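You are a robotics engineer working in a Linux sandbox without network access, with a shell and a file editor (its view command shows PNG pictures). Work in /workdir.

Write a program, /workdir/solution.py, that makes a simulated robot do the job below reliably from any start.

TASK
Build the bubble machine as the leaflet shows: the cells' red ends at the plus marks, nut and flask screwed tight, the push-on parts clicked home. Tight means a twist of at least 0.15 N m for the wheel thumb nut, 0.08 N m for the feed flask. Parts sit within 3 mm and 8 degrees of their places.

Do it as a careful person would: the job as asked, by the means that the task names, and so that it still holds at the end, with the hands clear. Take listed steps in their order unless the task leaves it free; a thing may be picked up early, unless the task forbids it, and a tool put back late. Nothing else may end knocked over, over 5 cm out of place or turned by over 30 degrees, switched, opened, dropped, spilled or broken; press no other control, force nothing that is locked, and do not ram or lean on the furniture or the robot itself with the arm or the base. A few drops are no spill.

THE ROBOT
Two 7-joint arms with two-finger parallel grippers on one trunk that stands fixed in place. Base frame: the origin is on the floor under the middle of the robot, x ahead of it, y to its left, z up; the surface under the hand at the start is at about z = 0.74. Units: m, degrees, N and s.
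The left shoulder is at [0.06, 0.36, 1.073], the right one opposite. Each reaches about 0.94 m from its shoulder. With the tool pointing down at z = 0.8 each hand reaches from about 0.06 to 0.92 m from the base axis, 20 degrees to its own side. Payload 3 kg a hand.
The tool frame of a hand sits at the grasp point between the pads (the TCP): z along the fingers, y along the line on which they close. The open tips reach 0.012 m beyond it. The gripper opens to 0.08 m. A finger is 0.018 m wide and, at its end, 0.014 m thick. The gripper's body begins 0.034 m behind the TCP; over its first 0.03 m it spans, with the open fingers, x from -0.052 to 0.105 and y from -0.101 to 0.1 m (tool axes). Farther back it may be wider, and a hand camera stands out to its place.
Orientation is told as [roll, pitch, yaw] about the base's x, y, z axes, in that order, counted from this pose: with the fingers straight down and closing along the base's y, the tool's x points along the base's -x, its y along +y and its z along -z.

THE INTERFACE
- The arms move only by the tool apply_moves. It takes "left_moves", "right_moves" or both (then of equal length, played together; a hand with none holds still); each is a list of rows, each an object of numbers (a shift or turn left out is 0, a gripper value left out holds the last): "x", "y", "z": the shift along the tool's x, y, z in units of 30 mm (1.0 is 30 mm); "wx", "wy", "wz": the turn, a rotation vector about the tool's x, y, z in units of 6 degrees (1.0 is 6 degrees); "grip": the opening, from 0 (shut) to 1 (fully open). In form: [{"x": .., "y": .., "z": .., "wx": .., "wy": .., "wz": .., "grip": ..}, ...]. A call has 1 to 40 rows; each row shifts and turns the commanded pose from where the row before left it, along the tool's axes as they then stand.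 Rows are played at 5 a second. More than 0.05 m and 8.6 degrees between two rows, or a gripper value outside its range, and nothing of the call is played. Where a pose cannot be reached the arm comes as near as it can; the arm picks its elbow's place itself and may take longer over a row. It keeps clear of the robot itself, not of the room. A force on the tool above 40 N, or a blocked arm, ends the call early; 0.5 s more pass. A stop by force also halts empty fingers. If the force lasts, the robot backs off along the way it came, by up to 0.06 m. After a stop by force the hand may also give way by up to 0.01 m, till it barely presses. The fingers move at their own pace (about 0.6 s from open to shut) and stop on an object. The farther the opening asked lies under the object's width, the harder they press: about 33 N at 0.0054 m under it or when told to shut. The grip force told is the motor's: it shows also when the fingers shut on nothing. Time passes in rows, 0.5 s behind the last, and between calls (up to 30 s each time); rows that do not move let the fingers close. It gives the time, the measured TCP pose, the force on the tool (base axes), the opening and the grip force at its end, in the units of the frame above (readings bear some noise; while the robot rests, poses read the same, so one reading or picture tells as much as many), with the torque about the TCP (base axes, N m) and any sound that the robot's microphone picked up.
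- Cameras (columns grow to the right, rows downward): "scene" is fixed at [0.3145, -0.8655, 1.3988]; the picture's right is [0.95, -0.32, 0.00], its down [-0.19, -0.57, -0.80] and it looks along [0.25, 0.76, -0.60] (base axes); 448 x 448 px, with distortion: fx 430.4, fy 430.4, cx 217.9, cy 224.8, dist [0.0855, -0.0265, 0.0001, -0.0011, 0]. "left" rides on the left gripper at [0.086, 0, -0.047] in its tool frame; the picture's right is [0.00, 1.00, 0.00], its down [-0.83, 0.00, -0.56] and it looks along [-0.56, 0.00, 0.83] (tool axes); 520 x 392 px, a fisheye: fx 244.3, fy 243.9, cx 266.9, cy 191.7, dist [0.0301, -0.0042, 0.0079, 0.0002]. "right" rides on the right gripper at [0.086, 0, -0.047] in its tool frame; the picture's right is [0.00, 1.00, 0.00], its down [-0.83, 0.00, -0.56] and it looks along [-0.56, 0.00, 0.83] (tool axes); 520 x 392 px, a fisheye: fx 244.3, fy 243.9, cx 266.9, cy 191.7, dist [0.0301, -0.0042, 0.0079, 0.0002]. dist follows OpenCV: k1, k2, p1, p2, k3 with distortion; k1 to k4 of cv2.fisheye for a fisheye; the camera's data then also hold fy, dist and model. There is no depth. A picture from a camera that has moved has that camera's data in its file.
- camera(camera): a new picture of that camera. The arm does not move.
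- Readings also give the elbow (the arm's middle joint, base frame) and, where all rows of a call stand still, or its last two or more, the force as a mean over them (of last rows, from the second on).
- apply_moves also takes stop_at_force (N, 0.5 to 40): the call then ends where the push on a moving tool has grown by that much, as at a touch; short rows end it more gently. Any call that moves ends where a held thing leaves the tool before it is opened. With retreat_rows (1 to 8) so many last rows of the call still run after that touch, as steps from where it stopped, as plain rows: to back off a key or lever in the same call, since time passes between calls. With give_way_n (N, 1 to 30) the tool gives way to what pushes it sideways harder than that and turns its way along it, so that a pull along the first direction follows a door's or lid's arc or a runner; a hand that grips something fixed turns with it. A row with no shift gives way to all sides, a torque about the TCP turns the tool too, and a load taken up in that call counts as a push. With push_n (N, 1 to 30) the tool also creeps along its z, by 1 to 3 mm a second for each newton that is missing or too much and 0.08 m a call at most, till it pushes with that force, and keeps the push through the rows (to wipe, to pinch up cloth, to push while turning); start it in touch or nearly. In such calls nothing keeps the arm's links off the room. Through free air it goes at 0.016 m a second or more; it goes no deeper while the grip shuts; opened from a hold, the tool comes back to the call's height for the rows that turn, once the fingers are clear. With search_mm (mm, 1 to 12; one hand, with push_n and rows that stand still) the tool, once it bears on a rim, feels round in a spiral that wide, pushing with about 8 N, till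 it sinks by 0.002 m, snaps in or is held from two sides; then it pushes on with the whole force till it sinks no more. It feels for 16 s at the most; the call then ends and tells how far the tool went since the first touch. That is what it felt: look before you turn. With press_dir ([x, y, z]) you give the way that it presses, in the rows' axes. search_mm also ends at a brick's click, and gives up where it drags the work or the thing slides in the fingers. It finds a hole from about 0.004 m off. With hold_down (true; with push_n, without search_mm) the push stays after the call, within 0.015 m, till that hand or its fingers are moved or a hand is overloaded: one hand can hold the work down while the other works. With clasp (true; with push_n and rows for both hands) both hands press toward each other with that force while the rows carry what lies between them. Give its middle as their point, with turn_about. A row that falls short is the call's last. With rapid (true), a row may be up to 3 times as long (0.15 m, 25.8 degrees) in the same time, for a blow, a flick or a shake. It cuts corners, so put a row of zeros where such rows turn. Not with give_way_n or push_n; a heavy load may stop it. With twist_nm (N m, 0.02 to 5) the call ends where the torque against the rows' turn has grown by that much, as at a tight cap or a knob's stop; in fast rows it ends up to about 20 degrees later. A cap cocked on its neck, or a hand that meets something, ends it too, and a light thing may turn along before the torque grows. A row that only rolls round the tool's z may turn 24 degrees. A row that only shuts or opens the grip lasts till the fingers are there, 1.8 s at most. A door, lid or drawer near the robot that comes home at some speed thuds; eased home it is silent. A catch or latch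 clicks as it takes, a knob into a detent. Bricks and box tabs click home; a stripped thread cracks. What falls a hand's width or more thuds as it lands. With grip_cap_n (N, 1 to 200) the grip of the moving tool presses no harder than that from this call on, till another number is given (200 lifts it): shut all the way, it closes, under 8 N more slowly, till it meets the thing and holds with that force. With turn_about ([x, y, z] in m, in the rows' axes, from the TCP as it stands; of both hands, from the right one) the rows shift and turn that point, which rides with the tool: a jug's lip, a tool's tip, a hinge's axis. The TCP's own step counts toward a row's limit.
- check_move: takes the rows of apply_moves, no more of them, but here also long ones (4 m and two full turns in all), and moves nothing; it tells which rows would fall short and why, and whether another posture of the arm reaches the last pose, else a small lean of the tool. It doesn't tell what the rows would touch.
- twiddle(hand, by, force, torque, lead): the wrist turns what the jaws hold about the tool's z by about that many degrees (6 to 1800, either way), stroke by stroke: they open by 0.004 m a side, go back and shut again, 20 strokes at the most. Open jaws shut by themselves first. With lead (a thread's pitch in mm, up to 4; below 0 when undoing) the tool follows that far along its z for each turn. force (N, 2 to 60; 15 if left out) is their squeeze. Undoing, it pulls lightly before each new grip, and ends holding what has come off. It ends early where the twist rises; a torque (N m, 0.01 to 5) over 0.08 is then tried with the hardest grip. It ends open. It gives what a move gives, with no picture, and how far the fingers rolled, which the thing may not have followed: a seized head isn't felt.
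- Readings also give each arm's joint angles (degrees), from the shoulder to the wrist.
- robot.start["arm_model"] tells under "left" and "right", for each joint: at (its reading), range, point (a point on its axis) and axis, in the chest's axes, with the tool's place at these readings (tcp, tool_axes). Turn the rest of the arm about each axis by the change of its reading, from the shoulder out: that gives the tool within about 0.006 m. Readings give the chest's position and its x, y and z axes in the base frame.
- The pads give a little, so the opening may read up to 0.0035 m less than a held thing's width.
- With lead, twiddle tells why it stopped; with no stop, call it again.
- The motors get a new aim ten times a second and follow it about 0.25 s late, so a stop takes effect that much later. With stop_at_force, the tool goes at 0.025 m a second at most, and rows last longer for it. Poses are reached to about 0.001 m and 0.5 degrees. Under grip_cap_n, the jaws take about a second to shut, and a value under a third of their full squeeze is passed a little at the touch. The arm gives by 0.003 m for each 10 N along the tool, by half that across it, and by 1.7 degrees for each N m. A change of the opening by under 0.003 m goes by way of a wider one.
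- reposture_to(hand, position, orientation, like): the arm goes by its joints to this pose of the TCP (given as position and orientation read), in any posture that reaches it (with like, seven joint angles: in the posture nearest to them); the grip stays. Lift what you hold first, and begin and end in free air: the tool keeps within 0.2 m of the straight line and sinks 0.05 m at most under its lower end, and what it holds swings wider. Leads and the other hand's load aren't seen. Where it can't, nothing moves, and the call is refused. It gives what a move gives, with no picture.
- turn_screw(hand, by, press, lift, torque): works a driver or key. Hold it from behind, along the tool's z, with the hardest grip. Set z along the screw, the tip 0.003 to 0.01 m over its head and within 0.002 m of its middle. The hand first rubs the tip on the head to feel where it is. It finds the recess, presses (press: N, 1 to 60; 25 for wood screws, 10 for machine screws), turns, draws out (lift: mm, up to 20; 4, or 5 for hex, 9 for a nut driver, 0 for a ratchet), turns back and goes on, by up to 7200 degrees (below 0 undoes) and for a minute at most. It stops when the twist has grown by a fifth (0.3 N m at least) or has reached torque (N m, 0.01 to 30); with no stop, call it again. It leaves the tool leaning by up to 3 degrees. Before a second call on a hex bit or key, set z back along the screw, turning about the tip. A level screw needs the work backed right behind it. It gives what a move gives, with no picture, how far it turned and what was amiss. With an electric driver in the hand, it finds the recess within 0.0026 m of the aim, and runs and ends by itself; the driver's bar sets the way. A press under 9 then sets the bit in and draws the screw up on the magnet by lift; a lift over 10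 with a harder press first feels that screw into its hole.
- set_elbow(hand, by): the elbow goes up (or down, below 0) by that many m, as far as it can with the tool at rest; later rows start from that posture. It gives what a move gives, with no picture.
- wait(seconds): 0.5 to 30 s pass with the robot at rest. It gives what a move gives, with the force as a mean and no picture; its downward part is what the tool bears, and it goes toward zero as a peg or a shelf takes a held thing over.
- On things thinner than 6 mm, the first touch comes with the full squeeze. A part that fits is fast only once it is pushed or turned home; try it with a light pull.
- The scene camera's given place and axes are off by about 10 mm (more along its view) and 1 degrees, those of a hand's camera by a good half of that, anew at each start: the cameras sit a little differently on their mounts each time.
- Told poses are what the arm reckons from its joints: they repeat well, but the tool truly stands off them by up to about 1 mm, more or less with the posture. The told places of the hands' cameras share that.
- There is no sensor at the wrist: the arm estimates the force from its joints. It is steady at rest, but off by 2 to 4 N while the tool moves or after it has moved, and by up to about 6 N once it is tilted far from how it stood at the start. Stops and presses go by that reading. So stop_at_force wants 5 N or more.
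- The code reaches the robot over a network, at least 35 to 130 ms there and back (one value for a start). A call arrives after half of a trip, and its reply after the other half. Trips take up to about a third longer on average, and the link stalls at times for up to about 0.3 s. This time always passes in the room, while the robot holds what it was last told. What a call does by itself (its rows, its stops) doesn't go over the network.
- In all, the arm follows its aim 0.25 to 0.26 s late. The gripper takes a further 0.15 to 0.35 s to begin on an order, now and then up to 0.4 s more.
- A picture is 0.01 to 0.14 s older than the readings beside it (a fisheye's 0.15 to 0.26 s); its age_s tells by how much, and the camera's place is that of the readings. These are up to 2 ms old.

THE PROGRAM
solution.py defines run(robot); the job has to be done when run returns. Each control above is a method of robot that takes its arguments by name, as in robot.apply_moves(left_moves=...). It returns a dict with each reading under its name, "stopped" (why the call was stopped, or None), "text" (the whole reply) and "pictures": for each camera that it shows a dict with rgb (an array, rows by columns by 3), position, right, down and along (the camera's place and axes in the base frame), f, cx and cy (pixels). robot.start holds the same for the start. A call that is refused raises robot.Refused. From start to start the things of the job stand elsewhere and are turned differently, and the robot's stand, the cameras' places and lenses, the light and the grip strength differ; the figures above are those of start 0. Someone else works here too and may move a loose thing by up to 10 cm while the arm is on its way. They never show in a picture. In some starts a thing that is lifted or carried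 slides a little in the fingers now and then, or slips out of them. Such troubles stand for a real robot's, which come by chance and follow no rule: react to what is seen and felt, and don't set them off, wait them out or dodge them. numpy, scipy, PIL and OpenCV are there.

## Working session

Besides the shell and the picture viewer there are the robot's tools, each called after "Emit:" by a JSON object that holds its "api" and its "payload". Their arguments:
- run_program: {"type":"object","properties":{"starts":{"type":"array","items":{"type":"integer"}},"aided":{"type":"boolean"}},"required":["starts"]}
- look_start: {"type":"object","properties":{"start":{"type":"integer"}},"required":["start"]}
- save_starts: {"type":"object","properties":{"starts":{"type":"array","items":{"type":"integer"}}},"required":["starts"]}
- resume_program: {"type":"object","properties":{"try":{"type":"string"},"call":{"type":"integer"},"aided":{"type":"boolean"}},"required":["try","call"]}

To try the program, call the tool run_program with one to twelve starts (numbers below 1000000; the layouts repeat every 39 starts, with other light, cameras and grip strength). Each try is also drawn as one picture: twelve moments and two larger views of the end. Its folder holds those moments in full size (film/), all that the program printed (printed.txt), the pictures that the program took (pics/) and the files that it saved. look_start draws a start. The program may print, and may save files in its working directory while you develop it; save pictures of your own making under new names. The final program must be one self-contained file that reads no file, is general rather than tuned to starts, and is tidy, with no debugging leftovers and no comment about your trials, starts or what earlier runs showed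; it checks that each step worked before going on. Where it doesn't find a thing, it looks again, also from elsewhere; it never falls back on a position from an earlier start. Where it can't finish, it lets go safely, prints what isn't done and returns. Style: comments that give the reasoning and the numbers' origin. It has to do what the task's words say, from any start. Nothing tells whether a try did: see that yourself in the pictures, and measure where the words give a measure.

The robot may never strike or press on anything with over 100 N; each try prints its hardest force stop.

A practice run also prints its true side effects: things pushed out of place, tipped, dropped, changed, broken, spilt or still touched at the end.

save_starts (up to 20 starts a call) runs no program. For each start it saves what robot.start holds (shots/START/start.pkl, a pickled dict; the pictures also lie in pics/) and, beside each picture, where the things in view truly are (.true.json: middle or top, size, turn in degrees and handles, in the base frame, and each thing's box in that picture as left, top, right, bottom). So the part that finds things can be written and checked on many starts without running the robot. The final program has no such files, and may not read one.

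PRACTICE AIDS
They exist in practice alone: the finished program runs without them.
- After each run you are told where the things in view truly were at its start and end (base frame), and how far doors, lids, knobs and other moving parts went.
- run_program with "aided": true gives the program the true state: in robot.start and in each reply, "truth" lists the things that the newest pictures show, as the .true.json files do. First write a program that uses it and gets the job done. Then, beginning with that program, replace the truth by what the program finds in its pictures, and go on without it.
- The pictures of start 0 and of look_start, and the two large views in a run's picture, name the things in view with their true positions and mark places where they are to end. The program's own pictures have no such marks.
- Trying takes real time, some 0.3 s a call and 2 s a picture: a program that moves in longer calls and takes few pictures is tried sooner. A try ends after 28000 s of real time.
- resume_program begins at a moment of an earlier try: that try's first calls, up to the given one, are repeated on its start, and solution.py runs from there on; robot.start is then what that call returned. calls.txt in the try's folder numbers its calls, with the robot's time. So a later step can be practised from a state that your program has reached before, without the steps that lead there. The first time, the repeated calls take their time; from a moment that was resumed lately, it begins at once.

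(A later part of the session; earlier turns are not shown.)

```bash
cd /workdir && cat src/35_models.py src/37_kinds.py
```

```text
# ---------------------------------------------------------------- the kit
# Sizes are in mm, measured by fitting these models to close pictures. A part's frame sits in the middle of its
# underside, or under its socket. The base's x runs toward the post; the wheel's row and the cells' row lie along it.

DECK = 19.0                                 # the top of the base's plate
WHEEL_ROW, CELL_ROW = 25.0, -43.1
MOTOR_AT, GEARBOX_AT, DISH_AT, POST_AT, KNOB_AT = -87.0, -11.6, 63.6, 115.9, -110.3
CELLS_AT = (-44.9, 21.5)
PIN_CIRCLE = 32.0                           # the radius on which the hub's six pins stand
CUP_AT = POST_AT - DISH_AT                  # the arm reaches from the post to over the wick


def base_shape():
    pieces = [block("purple", (-133.5, 133.5), (-70, 70), (5, DECK)),
              block("purple", (POST_AT - 8, POST_AT + 8), (WHEEL_ROW - 8, WHEEL_ROW + 8), (DECK, 91.5)),
              block("purple", (POST_AT - 4, POST_AT + 4), (WHEEL_ROW - 4, WHEEL_ROW + 4), (91.5, 104.5)),
              tube("purple", 12.6, 15.9, DECK, DECK + 12, MOTOR_AT, WHEEL_ROW),
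              tube("purple", 20.9, 24.6, DECK, DECK + 8, MOTOR_AT, WHEEL_ROW),
              tube("purple", 27, 29.3, DECK, DECK + 5.5, DISH_AT, WHEEL_ROW),
              *square_tube("purple", (18.6, 12.6), (21.5, 15.5), DECK, DECK + 12, GEARBOX_AT, WHEEL_ROW),
              rod("steel", 3, DECK, DECK + 11.6, KNOB_AT, CELL_ROW)]
    print_z = (DECK, DECK + 0.1)
    for x in CELLS_AT:
        pieces.append(block("white", (x + 16.6, x + 19), (-69, -59), print_z))          # the upright of the plus
        for s in (-1, 1):
            pieces.append(block("white", (x + s * 17.8 - 5, x + s * 17.8 + 5), (-65.2, -62.8), print_z))
            pieces.append(block("purple", sorted((x + s * 26.1, x + s * 28.5)), (CELL_ROW - 12.4, CELL_ROW + 12.4),
                                (DECK, DECK + 12)))
            pieces += [block("purple", sorted((x + s * 17, x + s * 23)),
                             sorted((CELL_ROW + t * 7.85, CELL_ROW + t * 10.25)), (DECK, DECK + 7.7)) for t in (-1, 1)]
    return Shape(*pieces)


def bossed_disc(paint, bore, radius, thickness, boss, height):
    return lathe(paint, [(bore, 0), (radius, 0), (radius, thickness), (boss, thickness), (boss, height), (bore, height)])


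SHAPES = {
    "base": base_shape(),
    "plate": Shape(block("purple", (-133.5, 133.5), (-70, 70), (5, DECK))),
    "cell": Shape(rod("green", 7, 0, 39.2), rod("red", 7, 39.2, 48.6)),
    "knob": Shape(lathe("black", [(0, 0), (10, 0), (10, 7), (11, 8), (11, 17), (10, 18), (0, 18)])),
    "cover": Shape(block("white", (-65.2, 65.2), (-15.8, 15.8), (0, 20))),
    "gearbox": Shape(block("yellow", (-18, 18), (-12, 12), (0, 40)), rod("white", 9, 40, 57), rod("mirror", 4, 57, 75),
                     rod("mirror", 3, 75, 91)),
    "motor": Shape(rod("mirror", 11.9, 0, 25.4), tube("black", 11.9, 12, 1.8, 5.5), rod("steel", 11.8, 25.4, 26),
                   rod("steel", 2, 26, 38)),
    "fan": Shape(rod("orange", 7.9, 0, 24),
                 *[block("orange", (7, 21.8), (-7.2, 7.2), (5.9, 7.3), yaw=72 * k, roll=32) for k in range(5)]),
    "dish": Shape(lathe("blue", [(0, 0), (26, 0), (26, 26), (23.5, 26), (23.5, 3), (16.9, 3), (16.9, 13.5),
                                 (13.7, 13.5), (13.7, 3), (0, 3)])),
    "duct": Shape(rod("teal", 28.3, 0, 56.5)),
    "wick": Shape(rod("olive", 13, 0, 52)),
    "hub": Shape(bossed_disc("white", 4.3, 41, 4.5, 10.8, 18),
                 *[block("white", (PIN_CIRCLE - 3, PIN_CIRCLE + 3), (-3, 3), (4.5, 16.5), yaw=60 * k) for k in range(6)]),
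    "wand": Shape(*square_tube("pink", (3.4, 3.4), (6.9, 6.9), 0, 14), block("pink", (6.9, 26.8), (-2.8, 2.8), (0, 4)),
                  tube("pink", 12, 16.6, 0, 4, 43.1)),
    "nut": Shape(bossed_disc("red", 3, 29.25, 3.5, 13.5, 17.5)),
    "arm": Shape(*square_tube("grey", (4.4, 4.4), (8.9, 8.9), 0, 15.8), block("grey", (8.9, 38), (-5.8, 5.8), (0, 7.7)),
                 lathe("grey", [(2, 0), (14.7, 0), (14.7, 16), (10.5, 16), (10.5, 4), (2, 4)], CUP_AT)),
    "flask": Shape(rod("yellow", 9, 0, 15.3), tube("label", 17, 17.1, 29, 53.5),
                   lathe("sky", [(0, 15.3), (10, 15.3), (15, 21), (17, 24), (17, 58.5), (15.5, 60), (0, 60)])),
    "stand": Shape(block("wood", (-28, 28), (-28, 28), (0, 18))),
    "rack": Shape(block("wood", (-40, 40), (-35, 35), (0, 6))),
    # An A3 sheet that leans back by 24 degrees; its frame sits under the middle of its foot, with y to the back.
    "leaflet": Shape(block("white", (-217.5, 217.5), (62, 64), (-13.4, 296.6), roll=-24)),
}


@functools.cache
def gripper_shape(opening):
    """The gripper in the tool's frame, at an opening in mm, a little larger than pictures and touch show it."""
    pieces = [block("white", (-23, 23), (-104, 104), (-66, -34)), block("white", (-32, 32), (-104, 104), (-105, -66)),
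              block("black", (-53, -28), (-17, 17), (-80, -44))]
    for s in (-1, 1):
        for paint, half, inner, outer, z in (("black", 9.5, 0, 14.5, (-10, 12)), ("white", 10, 4, 19, (-10, -2)),
                                             ("white", 11, 4, 27, (-34, -10))):
            pieces.append(block(paint, (-half, half), sorted((s * (opening / 2 + inner), s * (opening / 2 + outer))), z))
    return Shape(*pieces)


def fingertip_shape(opening):
    """The faces of the fingertips that the camera sees: a black pad on a white backing, at an opening in mm."""
    return Shape(*[block(paint, (8, 9), sorted((s * (opening / 2 + inner), s * (opening / 2 + outer))), (-9, 9))
                   for s in (-1, 1) for paint, inner, outer in (("black", 0, 9.8), ("white", 9.8, 14.3))])
@dataclasses.dataclass(frozen=True)
class Kind:
    """What the robot knows of one sort of part. Lengths are in mm, in the part's frame."""

    name: str
    paint: str                  # the paint to look for first
    repeat: float               # it looks and fits the same after this turn about its z; 0 for a round part
    rests: tuple                # the ways it may lie, as turns from upright; it is mounted the first way
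    grip: tuple = (0, 0, 0)     # where the TCP goes to mount it
    width: float = 0.0          # what the fingers then close on
    across: tuple = (0,)        # the yaws of the tool that suit the grip, apart from the part's own repeats
    squeeze: float = 30.0       # N
    depth: float = 0.0          # how far it slides home from where it first meets its socket


UPRIGHT, ON_SIDE, ON_FLANK, UPSIDE_DOWN = ("y", 0), ("y", 90), ("x", 90), ("y", 180)
# The fingertips reach 12 mm beyond the TCP, so each grip is high enough for them to clear what lies below.
KINDS = {
    "cell": Kind("battery cell", "green", 0, (ON_SIDE, UPRIGHT), (-6.5, 0, 24.3), 14, (0, 180), depth=12),
    "knob": Kind("speed knob", "black", 0, (UPRIGHT, ON_SIDE), (0, 0, 15), 22, depth=11.6),
    "cover": Kind("battery cover", "white", 180, (UPRIGHT, ON_FLANK), (0, 0, 16), 31.6, depth=14),
    "gearbox": Kind("wheel gearbox", "yellow", 180, (UPRIGHT, ON_SIDE, ON_FLANK), (0, 0, 59), 18,
                    tuple(range(0, 180, 15)), depth=12),
    "motor": Kind("fan motor", "steel", 0, (UPRIGHT, ON_SIDE), (0, 0, 26), 24, depth=12),
    "fan": Kind("fan", "orange", 72, (UPRIGHT, ("y", 122)), (0, 0, 25.5), 15.8, (0, 18, 36, 54), depth=12),
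    "dish": Kind("drip dish", "blue", 0, (UPRIGHT, UPSIDE_DOWN, ON_SIDE), (0, 0, 24), 52, depth=5.5),
    "duct": Kind("air duct", "teal", 0, (UPRIGHT, ON_SIDE), (0, 0, 50), 56.6, depth=8),
    "wick": Kind("foam wick", "olive", 0, (UPRIGHT, ON_SIDE), (0, 0, 48), 26, squeeze=6, depth=10.5),
    "hub": Kind("wheel hub", "white", 60, (UPRIGHT, UPSIDE_DOWN), (0, 0, 19), 21.6, depth=34),
    "wand": Kind("bubble wand", "pink", 360, (UPRIGHT, ("y", 169), ("x", 50), ("x", -50)), (3, 0, 14), 13.8, (0, 180),
                 depth=12),
    "nut": Kind("wheel thumb nut", "red", 0, (UPRIGHT, UPSIDE_DOWN, ("y", 138)), (0, 0, 17.5), 27, depth=16),
    "arm": Kind("feed arm", "grey", 360, (UPRIGHT, UPSIDE_DOWN, ON_FLANK, ("x", -90)), (0, 0, 14), 17.8, (0, 180),
                depth=13),
    "flask": Kind("feed flask", "sky", 0, (UPRIGHT, ON_SIDE, UPSIDE_DOWN), (0, 0, 50), 34, depth=12),
    "stand": Kind("flask stand", "wood", 90, (UPRIGHT,)),
    "rack": Kind("cell rack", "wood", 180, (UPRIGHT,)),
}


def resting(kind, way, x, y, yaw):
    """The pose of a thing that lies on the table in one of its ways, with its middle over x, y."""
    shape, tipped = SHAPES[kind], frame(axes=turn(*way))
    middle, lowest = carry(tipped, shape.middle), carry(tipped, shape.crease_points)[:, 2].min()
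    return upright(x, y, TABLE_Z, yaw) @ shifted(tipped, -np.array([middle[0], middle[1], lowest]))


def resting_poses(kind, ways, x, y):
    """All the poses that it may have there, 12 degrees apart."""
    return [resting(kind, way, x, y, yaw) for way in ways
            for yaw in range(0, int(KINDS[kind].repeat or 1) if way in (UPRIGHT, UPSIDE_DOWN) else 360, 12)]



def mounting_plan():
    """The leaflet's steps in their order: the sort of part, and the seats on the base that take one each."""
    def seat(x, y, z, yaw=0.0):
        return upright(x * MM, y * MM, z * MM, yaw)

    wheel = DECK + 57           # the hub rests on the gearbox's collar
    # A cell's z points to its red end, and the plus marks are at the post's side.
    cells = [seat(x - 24.3, CELL_ROW, DECK + 7) @ frame(axes=turn(*ON_SIDE)) for x in CELLS_AT]
    wands = [seat(GEARBOX_AT, WHEEL_ROW, wheel + 4.5, 60 * k) @ seat(PIN_CIRCLE, 0, 0) for k in range(6)]
    return [("cell", cells),
            ("knob", [seat(KNOB_AT, CELL_ROW, DECK)]),
            ("cover", [seat(np.mean(CELLS_AT), CELL_ROW, DECK)]),
            ("gearbox", [seat(GEARBOX_AT, WHEEL_ROW, DECK)]),
            ("motor", [seat(MOTOR_AT, WHEEL_ROW, DECK)]),
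            ("fan", [seat(MOTOR_AT, WHEEL_ROW, DECK + 27)]),
            ("dish", [seat(DISH_AT, WHEEL_ROW, DECK)]),
            ("duct", [seat(MOTOR_AT, WHEEL_ROW, DECK)]),
            ("wick", [seat(DISH_AT, WHEEL_ROW, DECK + 3)]),
            ("hub", [seat(GEARBOX_AT, WHEEL_ROW, wheel)]),
            ("wand", wands),
            ("nut", [seat(GEARBOX_AT, WHEEL_ROW, wheel + 18.5)]),
            ("arm", [seat(POST_AT, WHEEL_ROW, 91.5, 180)]),
            ("flask", [seat(DISH_AT, WHEEL_ROW, 95.5)])]
```

```bash
cd /workdir && cat src/40_view.py src/45_fit.py src/47_find.py
```

```text
# ---------------------------------------------------------------- pictures

TABLE_Z = 0.74
CAMERA_MOUNT = frame((0.086, 0, -0.047), turn("z", 90) @ turn("x", -34.24))      # as told, in the tool's frame


class Lens:
    """The fisheye of a hand camera (OpenCV's model) and the way it sits on the tool."""

    def __init__(self, picture):
        self.focal = np.array([picture["f"], picture["fy"]], float)
        self.centre = np.array([picture["cx"], picture["cy"]], float)
        self.angles = np.linspace(0, 1.6, 3201)
        self.radii = self.angles * np.polyval([*np.array(picture["dist"])[3::-1], 1.0], self.angles ** 2)
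        self.error = np.eye(4)          # the true camera in the told camera's frame

    def project(self, local):
        off_axis = np.hypot(local[..., 0], local[..., 1]) + 1e-12
        radius = np.interp(np.arctan2(off_axis, local[..., 2]), self.angles, self.radii)
        return self.centre + self.focal * local[..., :2] * (radius / off_axis)[..., None]

    def rays(self, pixels):
        flat = (pixels - self.centre) / self.focal
        radius = np.linalg.norm(flat, axis=-1, keepdims=True) + 1e-12
        angle = np.interp(radius, self.radii, self.angles)
        return np.concatenate([flat / radius * np.sin(angle), np.cos(angle)], axis=-1)


class View:
    """One picture of a hand camera, with the tool's pose and the gripper's opening at that time."""

    def __init__(self, picture, lens, tool, opening):
        self.lens, self.tool, self.opening = lens, tool, opening
        self.rgb = np.asarray(picture["rgb"], np.float32)
        self.told = tool @ CAMERA_MOUNT
        self.gripper = (gripper_shape(round(opening / MM)), tool)

    @property
    def pose(self):
        return self.told @ self.lens.error

    @property
    def eye(self):
        return self.pose[:3, 3]

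    def project(self, points):
        return self.lens.project(carry(inverse(self.pose), points))

    def rays(self, pixels):
        return self.lens.rays(pixels) @ self.pose[:3, :3].T

    def shows(self, pixels, margin=4):
        """Whether pixels lie in the picture and inside the lens's circle (1.12 rad off the axis)."""
        size = np.array(self.rgb.shape[1::-1])
        return (((pixels > margin) & (pixels < size - 1 - margin)).all(axis=-1)
                & (np.linalg.norm((pixels - self.lens.centre) / self.lens.focal, axis=-1) < 1.12))

    def sample(self, pixels, image=None):
        grid = np.asarray(pixels, np.float32).reshape(len(pixels), -1, 2)
        values = cv2.remap(self.rgb if image is None else image, grid, None, cv2.INTER_CUBIC,
                           borderMode=cv2.BORDER_REPLICATE)
        return values.reshape(np.shape(pixels)[:-1] + (-1,))

    def tones(self):
        """Log colours over those of the table top nearby, which takes out exposure, colour cast and uneven light."""
        logs = np.log(cv2.GaussianBlur(self.rgb, (0, 0), 0.7) + 6)
        red, blue = logs[..., 0] - logs[..., 1], logs[..., 2] - logs[..., 1]
        # The table is the commonest pale green.
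        counts, *bounds = np.histogram2d(red.ravel(), blue.ravel(), 35, [[-0.35, 0], [-0.42, -0.07]])
        peak = np.unravel_index(cv2.GaussianBlur(counts, (0, 0), 1.5).argmax(), counts.shape)
        weight = np.exp(-((red - bounds[0][peak[0]]) ** 2 + (blue - bounds[1][peak[1]]) ** 2) / (2 * 0.04 ** 2))
        sums = np.dstack([logs * weight[..., None], weight]).astype(np.float32)
        small = cv2.GaussianBlur(cv2.resize(sums, None, fx=0.25, fy=0.25, interpolation=cv2.INTER_AREA), (0, 0), 5)
        sums = cv2.resize(small, sums.shape[1::-1]) + 0.05 * sums.mean(axis=(0, 1))
        return logs - sums[..., :3] / sums[..., 3:]


def likeness(tones, paint):
    """How much tones look like a paint, from 0 to 1.

    Blur mixes a paint with the table and gloss whitens it, so its hue may be paler than the given one. Its
    brightness has wide limits, since it changes with the way a face is turned.
    """
    *colour, darker, lighter = PAINTS[paint]
    hue, level = np.array(colour, np.float32) - np.float32(np.mean(colour)), np.mean(colour)
    brightness = tones.mean(axis=-1)
    hues, strength = tones - brightness[..., None], float(np.linalg.norm(hue))
    share = np.clip(hues @ hue / max(strength ** 2, 1e-9), 0.7, 1.3)
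    slack = 0.07 if paint == "steel" else 0.035 + 0.11 * strength           # steel takes on the hue of the room
    miss = ((hues - share[..., None] * hue) ** 2).sum(axis=-1) / slack ** 2
    miss += ((brightness - np.clip(brightness, level - darker, level + lighter)) / 0.15) ** 2
    return (1 - likeness(tones, "table") if paint == "steel" else 1) / (1 + miss ** 2)


def cast_scene(bodies, eye, rays):
    """What rays meet among (shape, pose) bodies on the table: distance, body, colour and the face's normal."""
    with np.errstate(divide="ignore"):
        depth = np.where(rays[:, 2] < 0, (TABLE_Z - 3 * MM - eye[2]) / rays[:, 2], np.inf)
    owner, colour, normal = np.full(len(rays), -1), np.zeros((len(rays), 3)), np.tile(UP, (len(rays), 1))
    for index, (shape, pose) in enumerate(bodies):
        to = carry(pose, shape.middle) - eye
        reach = to @ to - shape.radius ** 2
        which = np.flatnonzero(rays @ to >= math.sqrt(reach)) if reach > 0 else np.arange(len(rays))
        if len(which):
            t, piece, n = shape.cast(carry(inverse(pose), eye), rays[which] @ pose[:3, :3])
            nearer = t < depth[which]
            which = which[nearer]
            depth[which], owner[which], normal[which] = t[nearer], index, n[nearer] @ pose[:3, :3].T
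            colour[which] = np.array([PAINTS[p][:3] for p in shape.paints])[piece[nearer]]
    return depth, owner, colour, normal


def hue_first(log_colour):
    """Log colours with the brightness cut to a quarter, since shade changes it far more than the hue."""
    return log_colour - 0.75 * log_colour.mean(axis=-1, keepdims=True)


class Edges:
    """The visible edges of one body in one view, and where the picture shows them."""

    def __init__(self, view, shape, pose, others=(), only=None):
        """With only, a test of points in the shape's frame, the shape is a piece of the gripper itself."""
        eye = view.eye
        points, ways = shape.edges(carry(inverse(pose), eye))
        if only:
            points, ways = points[only(points)], ways[only(points)]
        world = carry(pose, points)
        pixels = view.project(world)
        along = view.project(world + MM * ways @ pose[:3, :3].T) - pixels
        bodies = [(shape, pose), *([] if only else [view.gripper]), *others]
        distance = np.linalg.norm(world - eye, axis=1)
        seen = np.flatnonzero(view.shows(pixels) & (np.linalg.norm(along, axis=1) > 0.15))
        seen = seen[cast_scene(bodies, eye, unit(world[seen] - eye))[0] > distance[seen] - 0.3 * MM]
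        across = unit(along[seen]) @ np.array([[0.0, 1.0], [-1.0, 0.0]])
        sides = [cast_scene(bodies, eye, view.rays(pixels[seen] + s * across)) for s in (-0.8, 0.8)]
        (depth_a, owner_a, colour_a, normal_a), (depth_b, owner_b, colour_b, normal_b) = sides
        # Light comes mostly from above: upright faces are darker, and so is what lies deeper behind an edge.
        shade = 0.45 * (abs(normal_b[:, 2]) - abs(normal_a[:, 2]))
        self.plain = (colour_a == colour_b).all(axis=1)
        behind = np.clip((np.minimum(depth_a, 9) - np.minimum(depth_b, 9)) / (3 * MM), -1, 1)
        shade += np.where(self.plain & (abs(behind) == 1), 0.25 * behind, 0)
        expected = hue_first(colour_b - colour_a + shade[:, None])
        keep = (np.linalg.norm(expected, axis=1) > 0.06) & (owner_a != 1) & (owner_b != 1)
        self.view, self.points, self.pixels = view, points[seen][keep], pixels[seen][keep]
        self.index = seen[keep]
        self.across, self.expected, self.plain = across[keep], expected[keep], self.plain[keep]
        self.found, self.trust = self.pixels, np.zeros(len(self.pixels))

    def search(self, pose, reach):
        """Looks across each edge, up to reach pixels from where the pose puts it, for the expected step."""
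        if not len(self.points):
            return
        pixels = self.view.project(carry(pose, self.points))
        steps = np.arange(-reach - 2, reach + 2.01, 0.5)
        line = pixels[:, None] + steps[:, None] * self.across[:, None]
        along = self.across[:, None, ::-1] * (0.8, -0.8)
        profile = np.maximum(self.view.sample(np.stack([line - along, line, line + along], axis=2)).mean(axis=2), 0)
        slope = np.linalg.norm(profile[:, 2:] - profile[:, :-2], axis=2)[:, 2:-2]
        logs = hue_first(np.log(profile + 10))
        agree = np.einsum("nsc,nc->ns", logs[:, 6:] - logs[:, :-6], self.expected)
        agree = np.where(self.plain[:, None], abs(agree), agree)       # which face is the lighter depends on the lamps
        agree = np.clip(1.6 * agree / (self.expected ** 2).sum(axis=1, keepdims=True), 0, 1)[:, 1:-1]
        left, middle, right = slope[:, :-2], slope[:, 1:-1], slope[:, 2:]
        steps = steps[4:-4]
        merit = (agree ** 2 * np.sqrt(middle) * ((middle >= left) & (middle > right))
                 * np.exp(-0.5 * (steps / reach) ** 2))
        best = np.arange(len(merit)), merit.argmax(axis=1)
        bend = np.minimum(left[best] - 2 * middle[best] + right[best], -1e-6)
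        offset = steps[best[1]] + np.clip(0.25 * (left[best] - right[best]) / bend, -0.25, 0.25)
        self.found = pixels + offset[:, None] * self.across
        self.trust = (agree[best] * np.clip(middle[best] / 12, 0, 1) * (merit[best] > 0)
                      * np.where(self.plain, 0.3 * (reach < 3), 1.0))

    def misses(self, pose, camera=None):
        """How many pixels each edge lies from the step found for it."""
        to_camera = inverse(self.view.pose if camera is None else camera) @ pose
        return ((self.view.lens.project(carry(to_camera, self.points)) - self.found) * self.across).sum(axis=1)
# ---------------------------------------------------------------- finding and measuring

FLAT = (0, 1, 5)            # the freedoms of a thing that lies on the table: x, y and yaw
ALL_SIX = (0, 1, 2, 3, 4, 5)


class Patch:
    """A level square of the scene as one view shows it, on a grid that all views share."""

    def __init__(self, view, middle, cells, step, hiding=()):
        line = np.arange(-cells, cells + 1) * step
        self.points = middle + np.stack([*np.meshgrid(line, line, indexing="ij"), np.zeros((len(line),) * 2)], axis=-1)
        self.eye, self.rays = view.eye, unit(self.points - view.eye)
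        pixels = view.project(self.points)
        self.tones = view.sample(pixels, view.tones)
        self.depth, owner, *_ = (values.reshape(pixels.shape[:2] + values.shape[1:]) for values in
                                 cast_scene([view.gripper, *hiding], self.eye, self.rays.reshape(-1, 3)))
        self.depth[owner < 0] = np.inf
        self.seen = view.shows(pixels) & (owner != 0)
        self.table = likeness(self.tones, "table")


def match(views, shape, poses, span, hiding=()):
    """Slides each of some poses over the table by up to span and returns the best (score, pose).

    The score is the share of the outline's inside that has the shape's paints, less what shows bare table there and
    what spills over into a rim around it: near 1 for a true find, under a half for a false one.
    """
    step = max(1.2 * MM, shape.radius / 28)
    middle = np.mean([carry(pose, shape.middle) for pose in poses], axis=0)
    height = max(np.ptp(carry(pose, shape.crease_points)[:, 2]) for pose in poses)
    slide, paints = math.ceil(span / step), sorted(set(shape.paints) - {"mirror"})
    codes = np.array([paints.index(paint) if paint in paints else -1 for paint in shape.paints] + [-1])
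    gains = np.zeros((len(poses), 2 * slide + 1, 2 * slide + 1))
    areas, whole = np.zeros_like(gains), np.zeros(len(poses))
    for view in views:
        slant = min(2.0, np.linalg.norm((middle - view.eye)[:2]) / abs(view.eye[2] - middle[2]))
        patch = Patch(view, middle, math.ceil((shape.radius + 0.6 * height * slant) / step) + 4 + slide, step, hiding)
        inner = (slice(slide, -slide or None),) * 2
        likes = [likeness(patch.tones, paint) for paint in paints]
        own = np.max(likes, axis=0)
        layers = np.dstack([*(0.7 * like + 0.3 * own - patch.table for like in likes), -own, np.ones_like(own)])
        layers = (layers * patch.seen[..., None]).astype(np.float32)
        rays = patch.rays[inner]
        for i, pose in enumerate(poses):
            depth, piece, _ = shape.cast(carry(inverse(pose), patch.eye), rays.reshape(-1, 3) @ pose[:3, :3])
            code = codes[piece].reshape(rays.shape[:2])
            away = cv2.distanceTransform((piece < 0).reshape(code.shape).astype(np.uint8), cv2.DIST_L2, 3)
            whole[i] = max(whole[i], (code >= 0).sum())
            code[depth.reshape(code.shape) > patch.depth[inner] + MM] = -1
            masks = [*(code == k for k in range(len(paints))), (away > 1.5) & (away < 4), code >= 0]
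            sums = [cv2.matchTemplate(layers[..., k], mask.astype(np.float32), cv2.TM_CCORR)
                    for k, mask in enumerate(masks)]
            gains[i] += sum(sums[:-1])
            areas[i] += sums[-1]
    # Less than half an outline seen, in all the views together, is too little to go by.
    scores = gains / np.maximum(areas, 0.5 * whole[:, None, None] + 1)
    i, x, y = np.unravel_index(scores.argmax(), scores.shape)
    return float(scores[i, x, y]), shifted(poses[i], np.array([x - slide, y - slide, 0]) * step)


def slopes(function, count, step=1e-6):
    """The derivatives of a function of so many numbers at zero, as columns, and its value there."""
    value = function(np.zeros(count))
    return np.column_stack([(function(step * way) - value) / step for way in np.eye(count)]), value


def robust_step(jacobian, misses, trust, reach, stiffness, offset):
    """The least-squares step that ignores stray edges; stiffness and offset describe what was known before."""
    step = np.zeros(jacobian.shape[1])
    for scale in (1, 1, 0.7, 0.7, 0.5, 0.5):
        weight = trust / (1 + ((misses + jacobian @ step) / max(0.6, scale * reach / 2)) ** 2) ** 2
        normal = jacobian.T @ (jacobian * weight[:, None]) + np.diag(stiffness ** 2)
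        step = -np.linalg.solve(normal, jacobian.T @ (weight * misses) + stiffness ** 2 * offset)
    return step


def fit(views, shape, pose, free=FLAT, others=(), reaches=(5, 3, 2, 2), axes=None, doubt=(0.02, 0.3)):
    """Moves a pose till the shape's edges lie on those in the views. Returns it and the share of edges that agree.

    It shifts along and turns about the chosen ones of the given axes (else the room's), through the shape's middle.
    doubt is how far the first pose may be off, in m and rad.
    """
    pivot = frame(carry(pose, shape.middle), axes)
    local, free, total = inverse(pivot) @ pose, list(free), np.zeros(len(free))
    stiffness = np.broadcast_to(1 / np.array(doubt, float).reshape(2, -1), (2, 3)).ravel()[free]

    def moved(step):
        six = np.zeros(6)
        six[free] = total + step
        return pivot @ nudge(six) @ local

    for turn_number, reach in enumerate(reaches):
        pose = moved(0)
        if turn_number % 2 == 0:
            edges = [Edges(view, shape, pose, others) for view in views]
        for edge in edges:
            edge.search(pose, reach)
        # The errors of neighbouring edges go together: at best they count as ten readings of half a pixel.
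        trust = np.concatenate([edge.trust for edge in edges])
        trust *= 40 / max(40, trust.sum())
        jacobian, misses = slopes(lambda step: np.concatenate([edge.misses(moved(step)) for edge in edges]), len(free))
        total += robust_step(jacobian, misses, trust, reach, stiffness, total)
    pose = moved(0)
    return pose, agreement(edges, pose)


def agreement(edges, pose, plain=False):
    """The share of the edges between two colours, or of all, that were found within a pixel of where they belong."""
    hits = np.concatenate([((abs(e.misses(pose)) < 1) & (e.trust > 0.15))[~e.plain | plain] for e in edges])
    return float(hits.sum() / max(len(hits), 20))
class Chart:
    """The table from above at some height over it, as several views show it together."""

    STEP = 5 * MM

    def __init__(self, views, height, hiding=(), middle=(0.6, 0.0), reach=0.75):
        self.patches = [Patch(view, np.array([*middle, TABLE_Z + height]), int(reach / self.STEP), self.STEP, hiding)
                        for view in views]
        self.points = self.patches[0].points
        # A view counts by the number of its pixels that fall on a cell.
        self.weights = [(patch.seen & np.isinf(patch.depth)) / np.linalg.norm(self.points - patch.eye, axis=-1) ** 3
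                        for patch in self.patches]
        self.layers = {}

    def layer(self, paint):
        if paint not in self.layers:
            total = sum(weight * likeness(patch.tones, paint) for patch, weight in zip(self.patches, self.weights))
            self.layers[paint] = (total / (sum(self.weights) + 1e-3)).astype(np.float32)
        return self.layers[paint]

    def spots(self, paint, radius, taken=()):
        """The places where a patch of paint of about that radius stands out from the table top, clearest first."""
        own, cells = self.layer(paint).copy(), radius / self.STEP
        for i, j in np.round((np.reshape(taken, (-1, 3)) - self.points[0, 0])[:, :2] / self.STEP).astype(int):
            own[max(i - 1, 0):max(i + 2, 0), max(j - 1, 0):max(j + 2, 0)] = 0
        merit = cv2.GaussianBlur(own, (0, 0), 0.4 * cells) - cv2.GaussianBlur(own, (0, 0), 1.2 * cells)
        merit *= cv2.GaussianBlur(self.layer("table"), (0, 0), 2 * cells) > 0.15
        while merit.max() > 0.02:
            i, j = np.unravel_index(merit.argmax(), merit.shape)
            yield self.points[i, j]
            cv2.circle(merit, (int(j), int(i)), int(cells + 1), 0, -1)


def best_views(views, point, count, hiding=()):
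    """The nearest views that show a point unhidden."""
    def shows(view):
        depth = cast_scene([view.gripper, *hiding], view.eye, unit(point - view.eye)[None])[0][0]
        return view.shows(view.project(point), 12) and depth > np.linalg.norm(point - view.eye) - 15 * MM

    return [view for view in sorted(views, key=lambda v: np.linalg.norm(v.eye - point)) if shows(view)][:count]


def find_leaflet(views, base):
    """The leaflet's pose, from its foot: a line as long as the sheet, with table before it and paper behind it.

    Only a line up to 0.42 m behind the base counts: farther off the sheet is in nobody's way, and the table ends there.
    """
    chart = Chart(views, 0, middle=base[:2, 3], reach=0.55)
    size, length = len(chart.points), int(0.435 / chart.STEP)
    out = chart.points[..., :2] - base[:2, 3]
    near = (out[..., 0] > 0.08) & (np.linalg.norm(out, axis=-1) < 0.42)
    found = []
    for yaw in range(-40, 41, 2):
        warp = cv2.getRotationMatrix2D((size // 2, size // 2), -yaw, 1)
        paper, table = (cv2.warpAffine(chart.layer(paint), warp, (size, size)) for paint in ("white", "table"))
        foot = np.roll(paper, -1, axis=0) * np.roll(table, 1, axis=0)
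        merit = near * (2 * cv2.blur(foot, (length, 1)) - 1.5 * cv2.blur(foot, (length * 3 // 2, 1)))
        cell = np.unravel_index(merit.argmax(), merit.shape)
        at = chart.points[size // 2, size // 2] + turn("z", yaw) @ [*(np.array(cell) - size // 2), 0] * chart.STEP
        found.append((merit[cell], upright(*at, yaw - 90)))
    merit, pose = max(found, key=lambda entry: entry[0])
    return pose if merit > 0.2 else None


def find_plate(views):
    """The rough pose of the base's plate, which leaves open which end is which."""
    shape, found = SHAPES["plate"], []
    for spot in itertools.islice(Chart(views, DECK * MM).spots("purple", 0.11), 2):
        near = best_views(views, spot, 2)
        if near:
            pose = match(near, shape, [upright(*spot[:2], TABLE_Z, yaw) for yaw in range(0, 180, 6)], 0.05)[1]
            found.append(match(near, shape, [pose @ upright(0, 0, 0, yaw) for yaw in range(-4, 5)], 0.015))
    score, pose = max(found, key=lambda entry: entry[0], default=(0, None))
    return pose if score > 0.5 else None


def right_way_round(views, pose, others=()):
    """Of the two ways that the base may stand on its plate's outline, the one whose post and sockets are seen."""
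    def seen(candidate):
        edges = [Edges(view, SHAPES["base"], candidate, others) for view in views]
        for edge in edges:
            edge.search(candidate, 2)
        return agreement(edges, candidate, plain=True)

    return max((pose, pose @ upright(0, 0, 0, 180)), key=seen)


def fingertip_edges(view):
    """The two sharp edges of each finger's pad: its tip, and the line along its white backing."""
    def sharp(points):
        outward = (abs(points[:, 1]) - view.opening / 2) / MM
        return (points[:, 0] > 8.9 * MM) & (points[:, 2] > -4 * MM) & (outward > 1.3) & (outward < 10)

    return Edges(view, fingertip_shape(view.opening / MM), view.tool, only=sharp)


def calibrate(views, shape, pose, reaches):
    """Finds how a camera truly sits on its hand from views of the base. Returns the base's pose and the agreement.

    The told mount may be off by 15 mm and a degree, which makes views from several sides disagree about the base.
    Once it is within a few pixels, the fingertips pin it down where it matters most: at the TCP.
    """
    lens = views[0].lens
    stiffness = 1 / np.array([0.02, 0.02, 0.0003, 0.2, 0.01, 0.01, 0.01, 0.015, 0.015, 0.015])

    def moved(step):
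        return pose @ nudge(np.r_[step[:3], 0, 0, step[3]])

    def misses(step):
        return np.concatenate([edge.misses(moved(step) if edge in edges else edge.view.tool,
                                           edge.view.pose @ nudge(step[4:])) for edge in edges + tips])

    for turn_number, reach in enumerate(reaches):
        if turn_number % 3 == 0:
            edges = [Edges(view, shape, pose) for view in views]
            tips = [fingertip_edges(view) for view in views if reach <= 4]
        for edge in edges + tips:
            edge.search(pose if edge in edges else edge.view.tool, reach)
        offset = np.r_[0, 0, pose[2, 3] - TABLE_Z, 0, twist_of(lens.error)]
        # The views' own places are off by a quarter of a mm, so their many edges count as a tenth as many.
        trust = np.concatenate([edge.trust * (0.1 if edge in edges else 0.5) for edge in edges + tips])
        step = robust_step(*slopes(misses, 10), trust, reach, stiffness, offset)
        pose, lens.error = moved(step), lens.error @ nudge(step[4:])
    return pose, agreement(edges, pose)
```

```bash
cd /workdir && cat src/50_bench.py src/60_hand.py src/65_plan.py
```

```text
# ---------------------------------------------------------------- what lies on the table

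# In the order in which they are looked for: plain white, grey and black things are told apart by what is left over.
KIT = ["hub", "cover", "rack", "stand", "duct", "dish", "nut", "gearbox", "wick", "flask", "fan", *["wand"] * 6,
       "cell", "cell", "arm", "knob", "motor"]
FIXTURES = ("rack", "stand")        # parts may lie on them; they stay where they are
SURE = 0.55                 # the least merit of a find: true ones reach 0.7 to 0.9, look-alikes about 0.4


class Thing:
    def __init__(self, kind):
        self.kind, self.shape = kind, SHAPES[kind]
        self.pose = None        # in the room; None while it is held or not found
        self.seat = None        # on the base, once it is mounted

    @property
    def middle(self):
        return carry(self.pose, self.shape.middle)


class Bench:
    """The things on the table and where they were last seen."""

    def __init__(self):
        self.base, self.leaflet = Thing("base"), Thing("leaflet")
        self.parts = [Thing(kind) for kind in KIT]
        self.bare = np.zeros((0, 3))        # points that were seen to be table top

    def things(self, without=()):
        return [t for t in (self.base, self.leaflet, *self.parts) if t.pose is not None and t not in without]

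    def bodies(self, without=()):
        return [(thing.shape, thing.pose) for thing in self.things(without)]

    def cloud(self, without=()):
        return np.concatenate([np.zeros((0, 3)), *(carry(pose, shape.skin) for shape, pose in self.bodies(without))])

    def move_base(self, pose):
        self.base.pose = pose
        for part in self.parts:
            if part.seat is not None:
                part.pose = pose @ part.seat

    def measure(self, thing, views, poses, span):
        """The best (merit, pose) for a loose thing near some poses; the merit joins its outline and its edges."""
        others = self.bodies([thing])
        score, pose = match(views, thing.shape, poses, span, others)
        if score < 0.25:
            return 0.0, pose
        pose, agreed = fit(views, thing.shape, pose, FLAT, others)
        if len(views) > 1 and (lean_of(pose) > 1 or thing.kind == "flask"):
            # It may lie on the rack, lean on its edge or stand in the stand, which takes two views to tell.
            pose, agreed = fit(views, thing.shape, pose, ALL_SIX, others, (5, 3, 2, 2, 2), doubt=(0.01, 0.2))
        return math.sqrt(score * agreed), pose

    def search(self, things, views, any_way=False):
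        """Looks all over the views for things whose place isn't known, one after the other."""
        charts = {}
        for thing in things:
            kind = KINDS[thing.kind]
            height = 20 * MM if thing.shape.high[2] > 24.5 * MM and thing.kind != "cell" else 5 * MM
            if height not in charts:
                charts[height] = Chart(views, height, [(t.shape, t.pose) for t in (self.base, self.leaflet)
                                                       if t.pose is not None])
            taken = self.cloud([t for t in self.things() if t not in self.parts or t.kind in FIXTURES])
            best, radius = (SURE, None), thing.shape.radius
            spots = charts[height].spots(kind.paint, min(radius, 0.06 if height < 10 * MM else 0.02), taken)
            for spot, ways in itertools.product(itertools.islice(spots, 4), (kind.rests[:1], kind.rests[1:])):
                near = best_views(views, spot, 3, self.bodies())
                if near and ways and (any_way or ways[0] == kind.rests[0]):
                    found = self.measure(thing, near, resting_poses(thing.kind, ways, *spot[:2]), 0.012 + 0.3 * radius)
                    if found[0] > best[0] and not self.overlaps(thing, found[1]):
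                        best = found
                if best[0] > 0.75:
                    break
            thing.merit, thing.pose = best

    def overlaps(self, thing, pose):
        """Whether a find shares its room with a part that is already known, and so is that part over again."""
        points = carry(pose, thing.shape.skin)
        cloud = self.cloud([t for t in self.things() if t is thing or t not in self.parts or t.kind in FIXTURES])
        return len(cloud) > 0 and np.mean(KDTree(cloud).query(points)[0] < 4 * MM) > 0.3
# ---------------------------------------------------------------- hands

SHOULDERS = {"left": np.array([0.06, 0.36, 1.073]), "right": np.array([0.06, -0.36, 1.073])}
SIDES = {"left": 1.0, "right": -1.0}
FULL_OPENING = 0.08
ROW_SHIFT, ROW_TURN = 0.03, 6.0         # the units of a row
BRISK, STEADY, GENTLE = 0.045, 0.02, 0.006      # metres a row; the limit is 0.05


def tool_pose(at, yaw, pitch=0.0):
    """The tool at a point, turned by yaw; a pitch above 0 raises the camera's side."""
    return frame(at, turn("z", yaw) @ turn("y", pitch) @ HAND_DOWN)


def split_turn(axes):
    """A tool's axes as a yaw and the rotation vector of the tilt that follows it."""
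    x, y, z, w = Rotation.from_matrix(axes @ HAND_DOWN).as_quat()
    yaw = math.degrees(2 * math.atan2(z, w))
    return yaw, Rotation.from_matrix(turn("z", -yaw) @ axes @ HAND_DOWN).as_rotvec()


class Hand:
    """One arm with its gripper and camera."""

    def __init__(self, robot, side, readings):
        self.robot, self.side, self.readings = robot, side, readings
        self.lens = Lens(robot.start["pictures"][side])
        self.aim = self.pose            # rows count from the pose last commanded, not from the one reached

    def read(self, name):
        return np.array(self.readings[f"{self.side}_{name}"], float)

    @property
    def pose(self):
        axes = Rotation.from_euler("xyz", self.read("orientation"), degrees=True).as_matrix()
        return frame(self.read("position"), axes @ HAND_DOWN)

    @property
    def opening(self):
        return float(self.read("gripper_width"))

    def wrist_turn(self, pose):
        """The yaw of a pose, counted from the middle of what the last joint allows there.

        That joint turns from -209 to 119 degrees, so its middle lies 45 degrees off the line from the shoulder.
        """
        return wrap(split_turn(pose[:3, :3])[0] - self._easy_yaw(pose))

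    def _easy_yaw(self, pose):
        out = pose[:3, 3] - SHOULDERS[self.side]
        return math.degrees(math.atan2(out[1], out[0])) - 45 * SIDES[self.side]

    def stretch(self, pose):
        """How far the arm is from its full length at a pose, in m.

        By the arm's model the last joint lies 0.21 m behind the TCP and 0.088 m beside the wrist, which is at most
        0.719 m from the shoulder.
        """
        out = carry(pose, [0, 0, -0.21]) - SHOULDERS[self.side]
        along = out @ pose[:3, 2]
        return 0.719 - math.hypot(along, np.linalg.norm(out - along * pose[:3, 2]) - 0.088)

    def within_reach(self, pose, spare=0.03):
        """The pose, drawn level toward the shoulder as far as need be."""
        inward = unit((SHOULDERS[self.side] - pose[:3, 3]) * (1, 1, 0))
        for _ in range(60):
            if self.stretch(pose) < spare:
                pose = shifted(pose, 0.01 * inward)
        return pose

    def path(self, start, goal, pace, spin=8.0, ease=True):
        """Poses from start to goal, a row apart; the yaw goes the way round that the wrist allows."""
        ends = np.array([[*pose[:3, 3], self._easy_yaw(pose) + self.wrist_turn(pose), *split_turn(pose[:3, :3])[1]]
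                         for pose in (start, goal)])
        change = ends[1] - ends[0]
        if gap(start, goal)[1] < 12:
            change[3] = wrap(change[3])
        angle = abs(change[3]) + math.degrees(np.linalg.norm(change[4:]))
        count = max(1, math.ceil(max(np.linalg.norm(change[:3]) / pace, angle / spin)))
        steps = np.ones(count) if count < 3 or not ease else np.r_[0.5, np.ones(count - 1), 0.6, 0.25]
        values = ends[0] + np.cumsum(steps / steps.sum())[:, None] * change
        return [frame(v[:3], turn("z", v[3]) @ Rotation.from_rotvec(v[4:]).as_matrix() @ HAND_DOWN) for v in values]

    @staticmethod
    def rows(start, poses):
        steps = [twist_of(inverse(a) @ b) for a, b in zip([start, *poses], poses)]
        scale = np.repeat([ROW_SHIFT, math.radians(ROW_TURN)], 3)
        return [dict(zip(("x", "y", "z", "wx", "wy", "wz"), map(float, step / scale))) for step in steps]

    def call(self, name, **arguments):
        reply = getattr(self.robot, name)(**arguments)
        self.readings.update(reply)
        return reply

    def play(self, poses, opening=None, **options):
        """Plays poses as rows, 40 to a call, and returns the last reply."""
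        for first in range(0, len(poses), 40):
            batch = poses[first:first + 40]
            rows = self.rows(self.aim, batch)
            if opening is not None:
                rows[0]["grip"] = float(np.clip(opening / FULL_OPENING, 0, 1))
            reply = self.call("apply_moves", **{self.side + "_moves": rows}, **options)
            self.aim = batch[-1]
            off, turned = gap(self.aim, self.pose)
            if reply["stopped"] or off > 3 * MM or turned > 1.5:
                self.aim = self.pose
                break
        return reply

    def move(self, *goals, pace=BRISK, opening=None, **options):
        poses = []
        for start, goal in zip([self.aim, *goals], goals):
            poses += self.path(start, goal, pace)
        return self.play(poses, opening, **options)

    def look(self):
        """A picture from where the hand stands. It may be 0.26 s old, so the hand first rests."""
        self.call("wait", seconds=0.5)
        return View(self.robot.camera(camera=self.side)["pictures"][self.side], self.lens, self.pose, self.opening)
# ---------------------------------------------------------------- planning

FINGERTIPS = 12.0           # mm beyond the TCP


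def hand_boxes(width, opening):
    """The hand in mm as boxes that run back without end: x from and to, |y| from and to, and the foremost z.

    The fingers' boxes cover their way from the opening to the width of what they close on.
    """
    return np.array([(-9, 9, width / 2, opening / 2 + 14.5, FINGERTIPS), (-10, 10, width / 2, opening / 2 + 19, -7),
                     (-11, 11, width / 2, opening / 2 + 27, -13), (-23, 23, 0, 104, -34), (-32, 32, 0, 104, -66),
                     (-53, -23, 0, 17, -44), (23, 70, 0, 8, -62), (68, 105, 0, 17, -47), (-90, 90, 0, 90, -105)], float)


def room(tool, points, width, opening):
    """How many mm the hand keeps from the points as it comes in along its own z; below 0 it would hit them."""
    local = carry(inverse(tool), points) / MM
    local = local[(local[:, 2] < FINGERTIPS + 0.5) & (abs(local[:, :2]) < 150).all(axis=1)]
    x, y, z = local[:, :1], abs(local[:, 1:2]), local[:, 2:]
    x0, x1, y0, y1, z1 = hand_boxes(width, opening).T
    out = np.stack([np.maximum(x0 - x, x - x1), np.maximum(np.where(y0 > 0, y0, -99) - y, y - y1), z - z1])
    return float((np.linalg.norm(np.maximum(out, 0), axis=0) + np.minimum(out.max(axis=0), 0)).min(initial=45))


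def over_table(tool, opening):
    """How many mm the hand's lowest corner is over the table."""
    corners = [(x, s * y, z) for x0, x1, _, y, z in hand_boxes(0, opening) for x in (x0, x1) for s in (-1, 1)]
    return (carry(tool, np.array(corners) * MM)[:, 2].min() - TABLE_Z) / MM


def repeats(kind):
    """The turns about its own z that leave a part as it was. A cell's would roll the hand over, so it has none."""
    step = 360 if kind == "cell" else int(KINDS[kind].repeat or 15)
    return [upright(0, 0, 0, yaw) for yaw in range(0, 360, step)]


def mounting_holds(kind):
    """The ways to hold a part for mounting, each as the part's pose in the tool's frame."""
    lying = turn(*KINDS[kind].rests[0])
    return [inverse(frame(np.array(KINDS[kind].grip) * MM, lying.T @ turn("z", yaw) @ HAND_DOWN))
            for yaw in KINDS[kind].across]


@dataclasses.dataclass
class Stop:
    """A pose of the tool where it takes or leaves a part, the opening in mm that there is room for, and its cost."""

    cost: float
    tool: np.ndarray
    opening: float


def rate(hand, tool, points, width, plays):
    """A pose as a Stop, with the best of several plays (mm) between fingers and part. Its cost is endless if it won't do.

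    The cost grows as the room shrinks to the mm that things are known to, and toward the limits of arm and wrist.
    """
    stretch, wrist = hand.stretch(tool), abs(hand.wrist_turn(tool))
    best = Stop(math.inf, tool, width + plays[0])
    if stretch < 8 * MM or wrist > 150:
        return best
    strain = (0.02 / stretch) ** 2 + (wrist / 110) ** 4 + 2 * max(0, -SIDES[hand.side] * tool[1, 3]) ** 2
    for rank, play in enumerate(plays):
        opening = min(width + play, FULL_OPENING / MM)
        free = room(tool, points, width, opening)
        if free > 0.8 and over_table(tool, opening) > 1:
            best = min(best, Stop(strain + rank + 12 / free, tool, opening), key=lambda stop: stop.cost)
    return best


def cheapest(stops):
    return min(stops, key=lambda stop: stop.cost)


TAKING, LEAVING = (22, 14, 8), (14, 9, 5)       # plays: to take a part its place is known to 1 mm, to leave it exactly


@dataclasses.dataclass
class Errand:
    """A way to carry a part: by which hand, how it is held, from where and to where."""

    hand: Hand
    part: Thing
    hold: np.ndarray
    take: Stop
    leave: Stop
    width: float

    @property
    def cost(self):
        return self.take.cost + self.leave.cost


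def mounting_errands(hands, bench, part, seat):
    """The ways to take a part from where it lies straight to a seat."""
    kind, points = KINDS[part.kind], bench.cloud([part])
    for hand, hold in itertools.product(hands, mounting_holds(part.kind)):
        take, leave = (cheapest(rate(hand, pose @ again @ inverse(hold), points, kind.width, plays)
                                for again in repeats(part.kind))
                       for pose, plays in ((part.pose, TAKING), (bench.base.pose @ seat, LEAVING)))
        if take.tool[2, 2] < -0.9:
            yield Errand(hand, part, hold, take, leave, kind.width)
```

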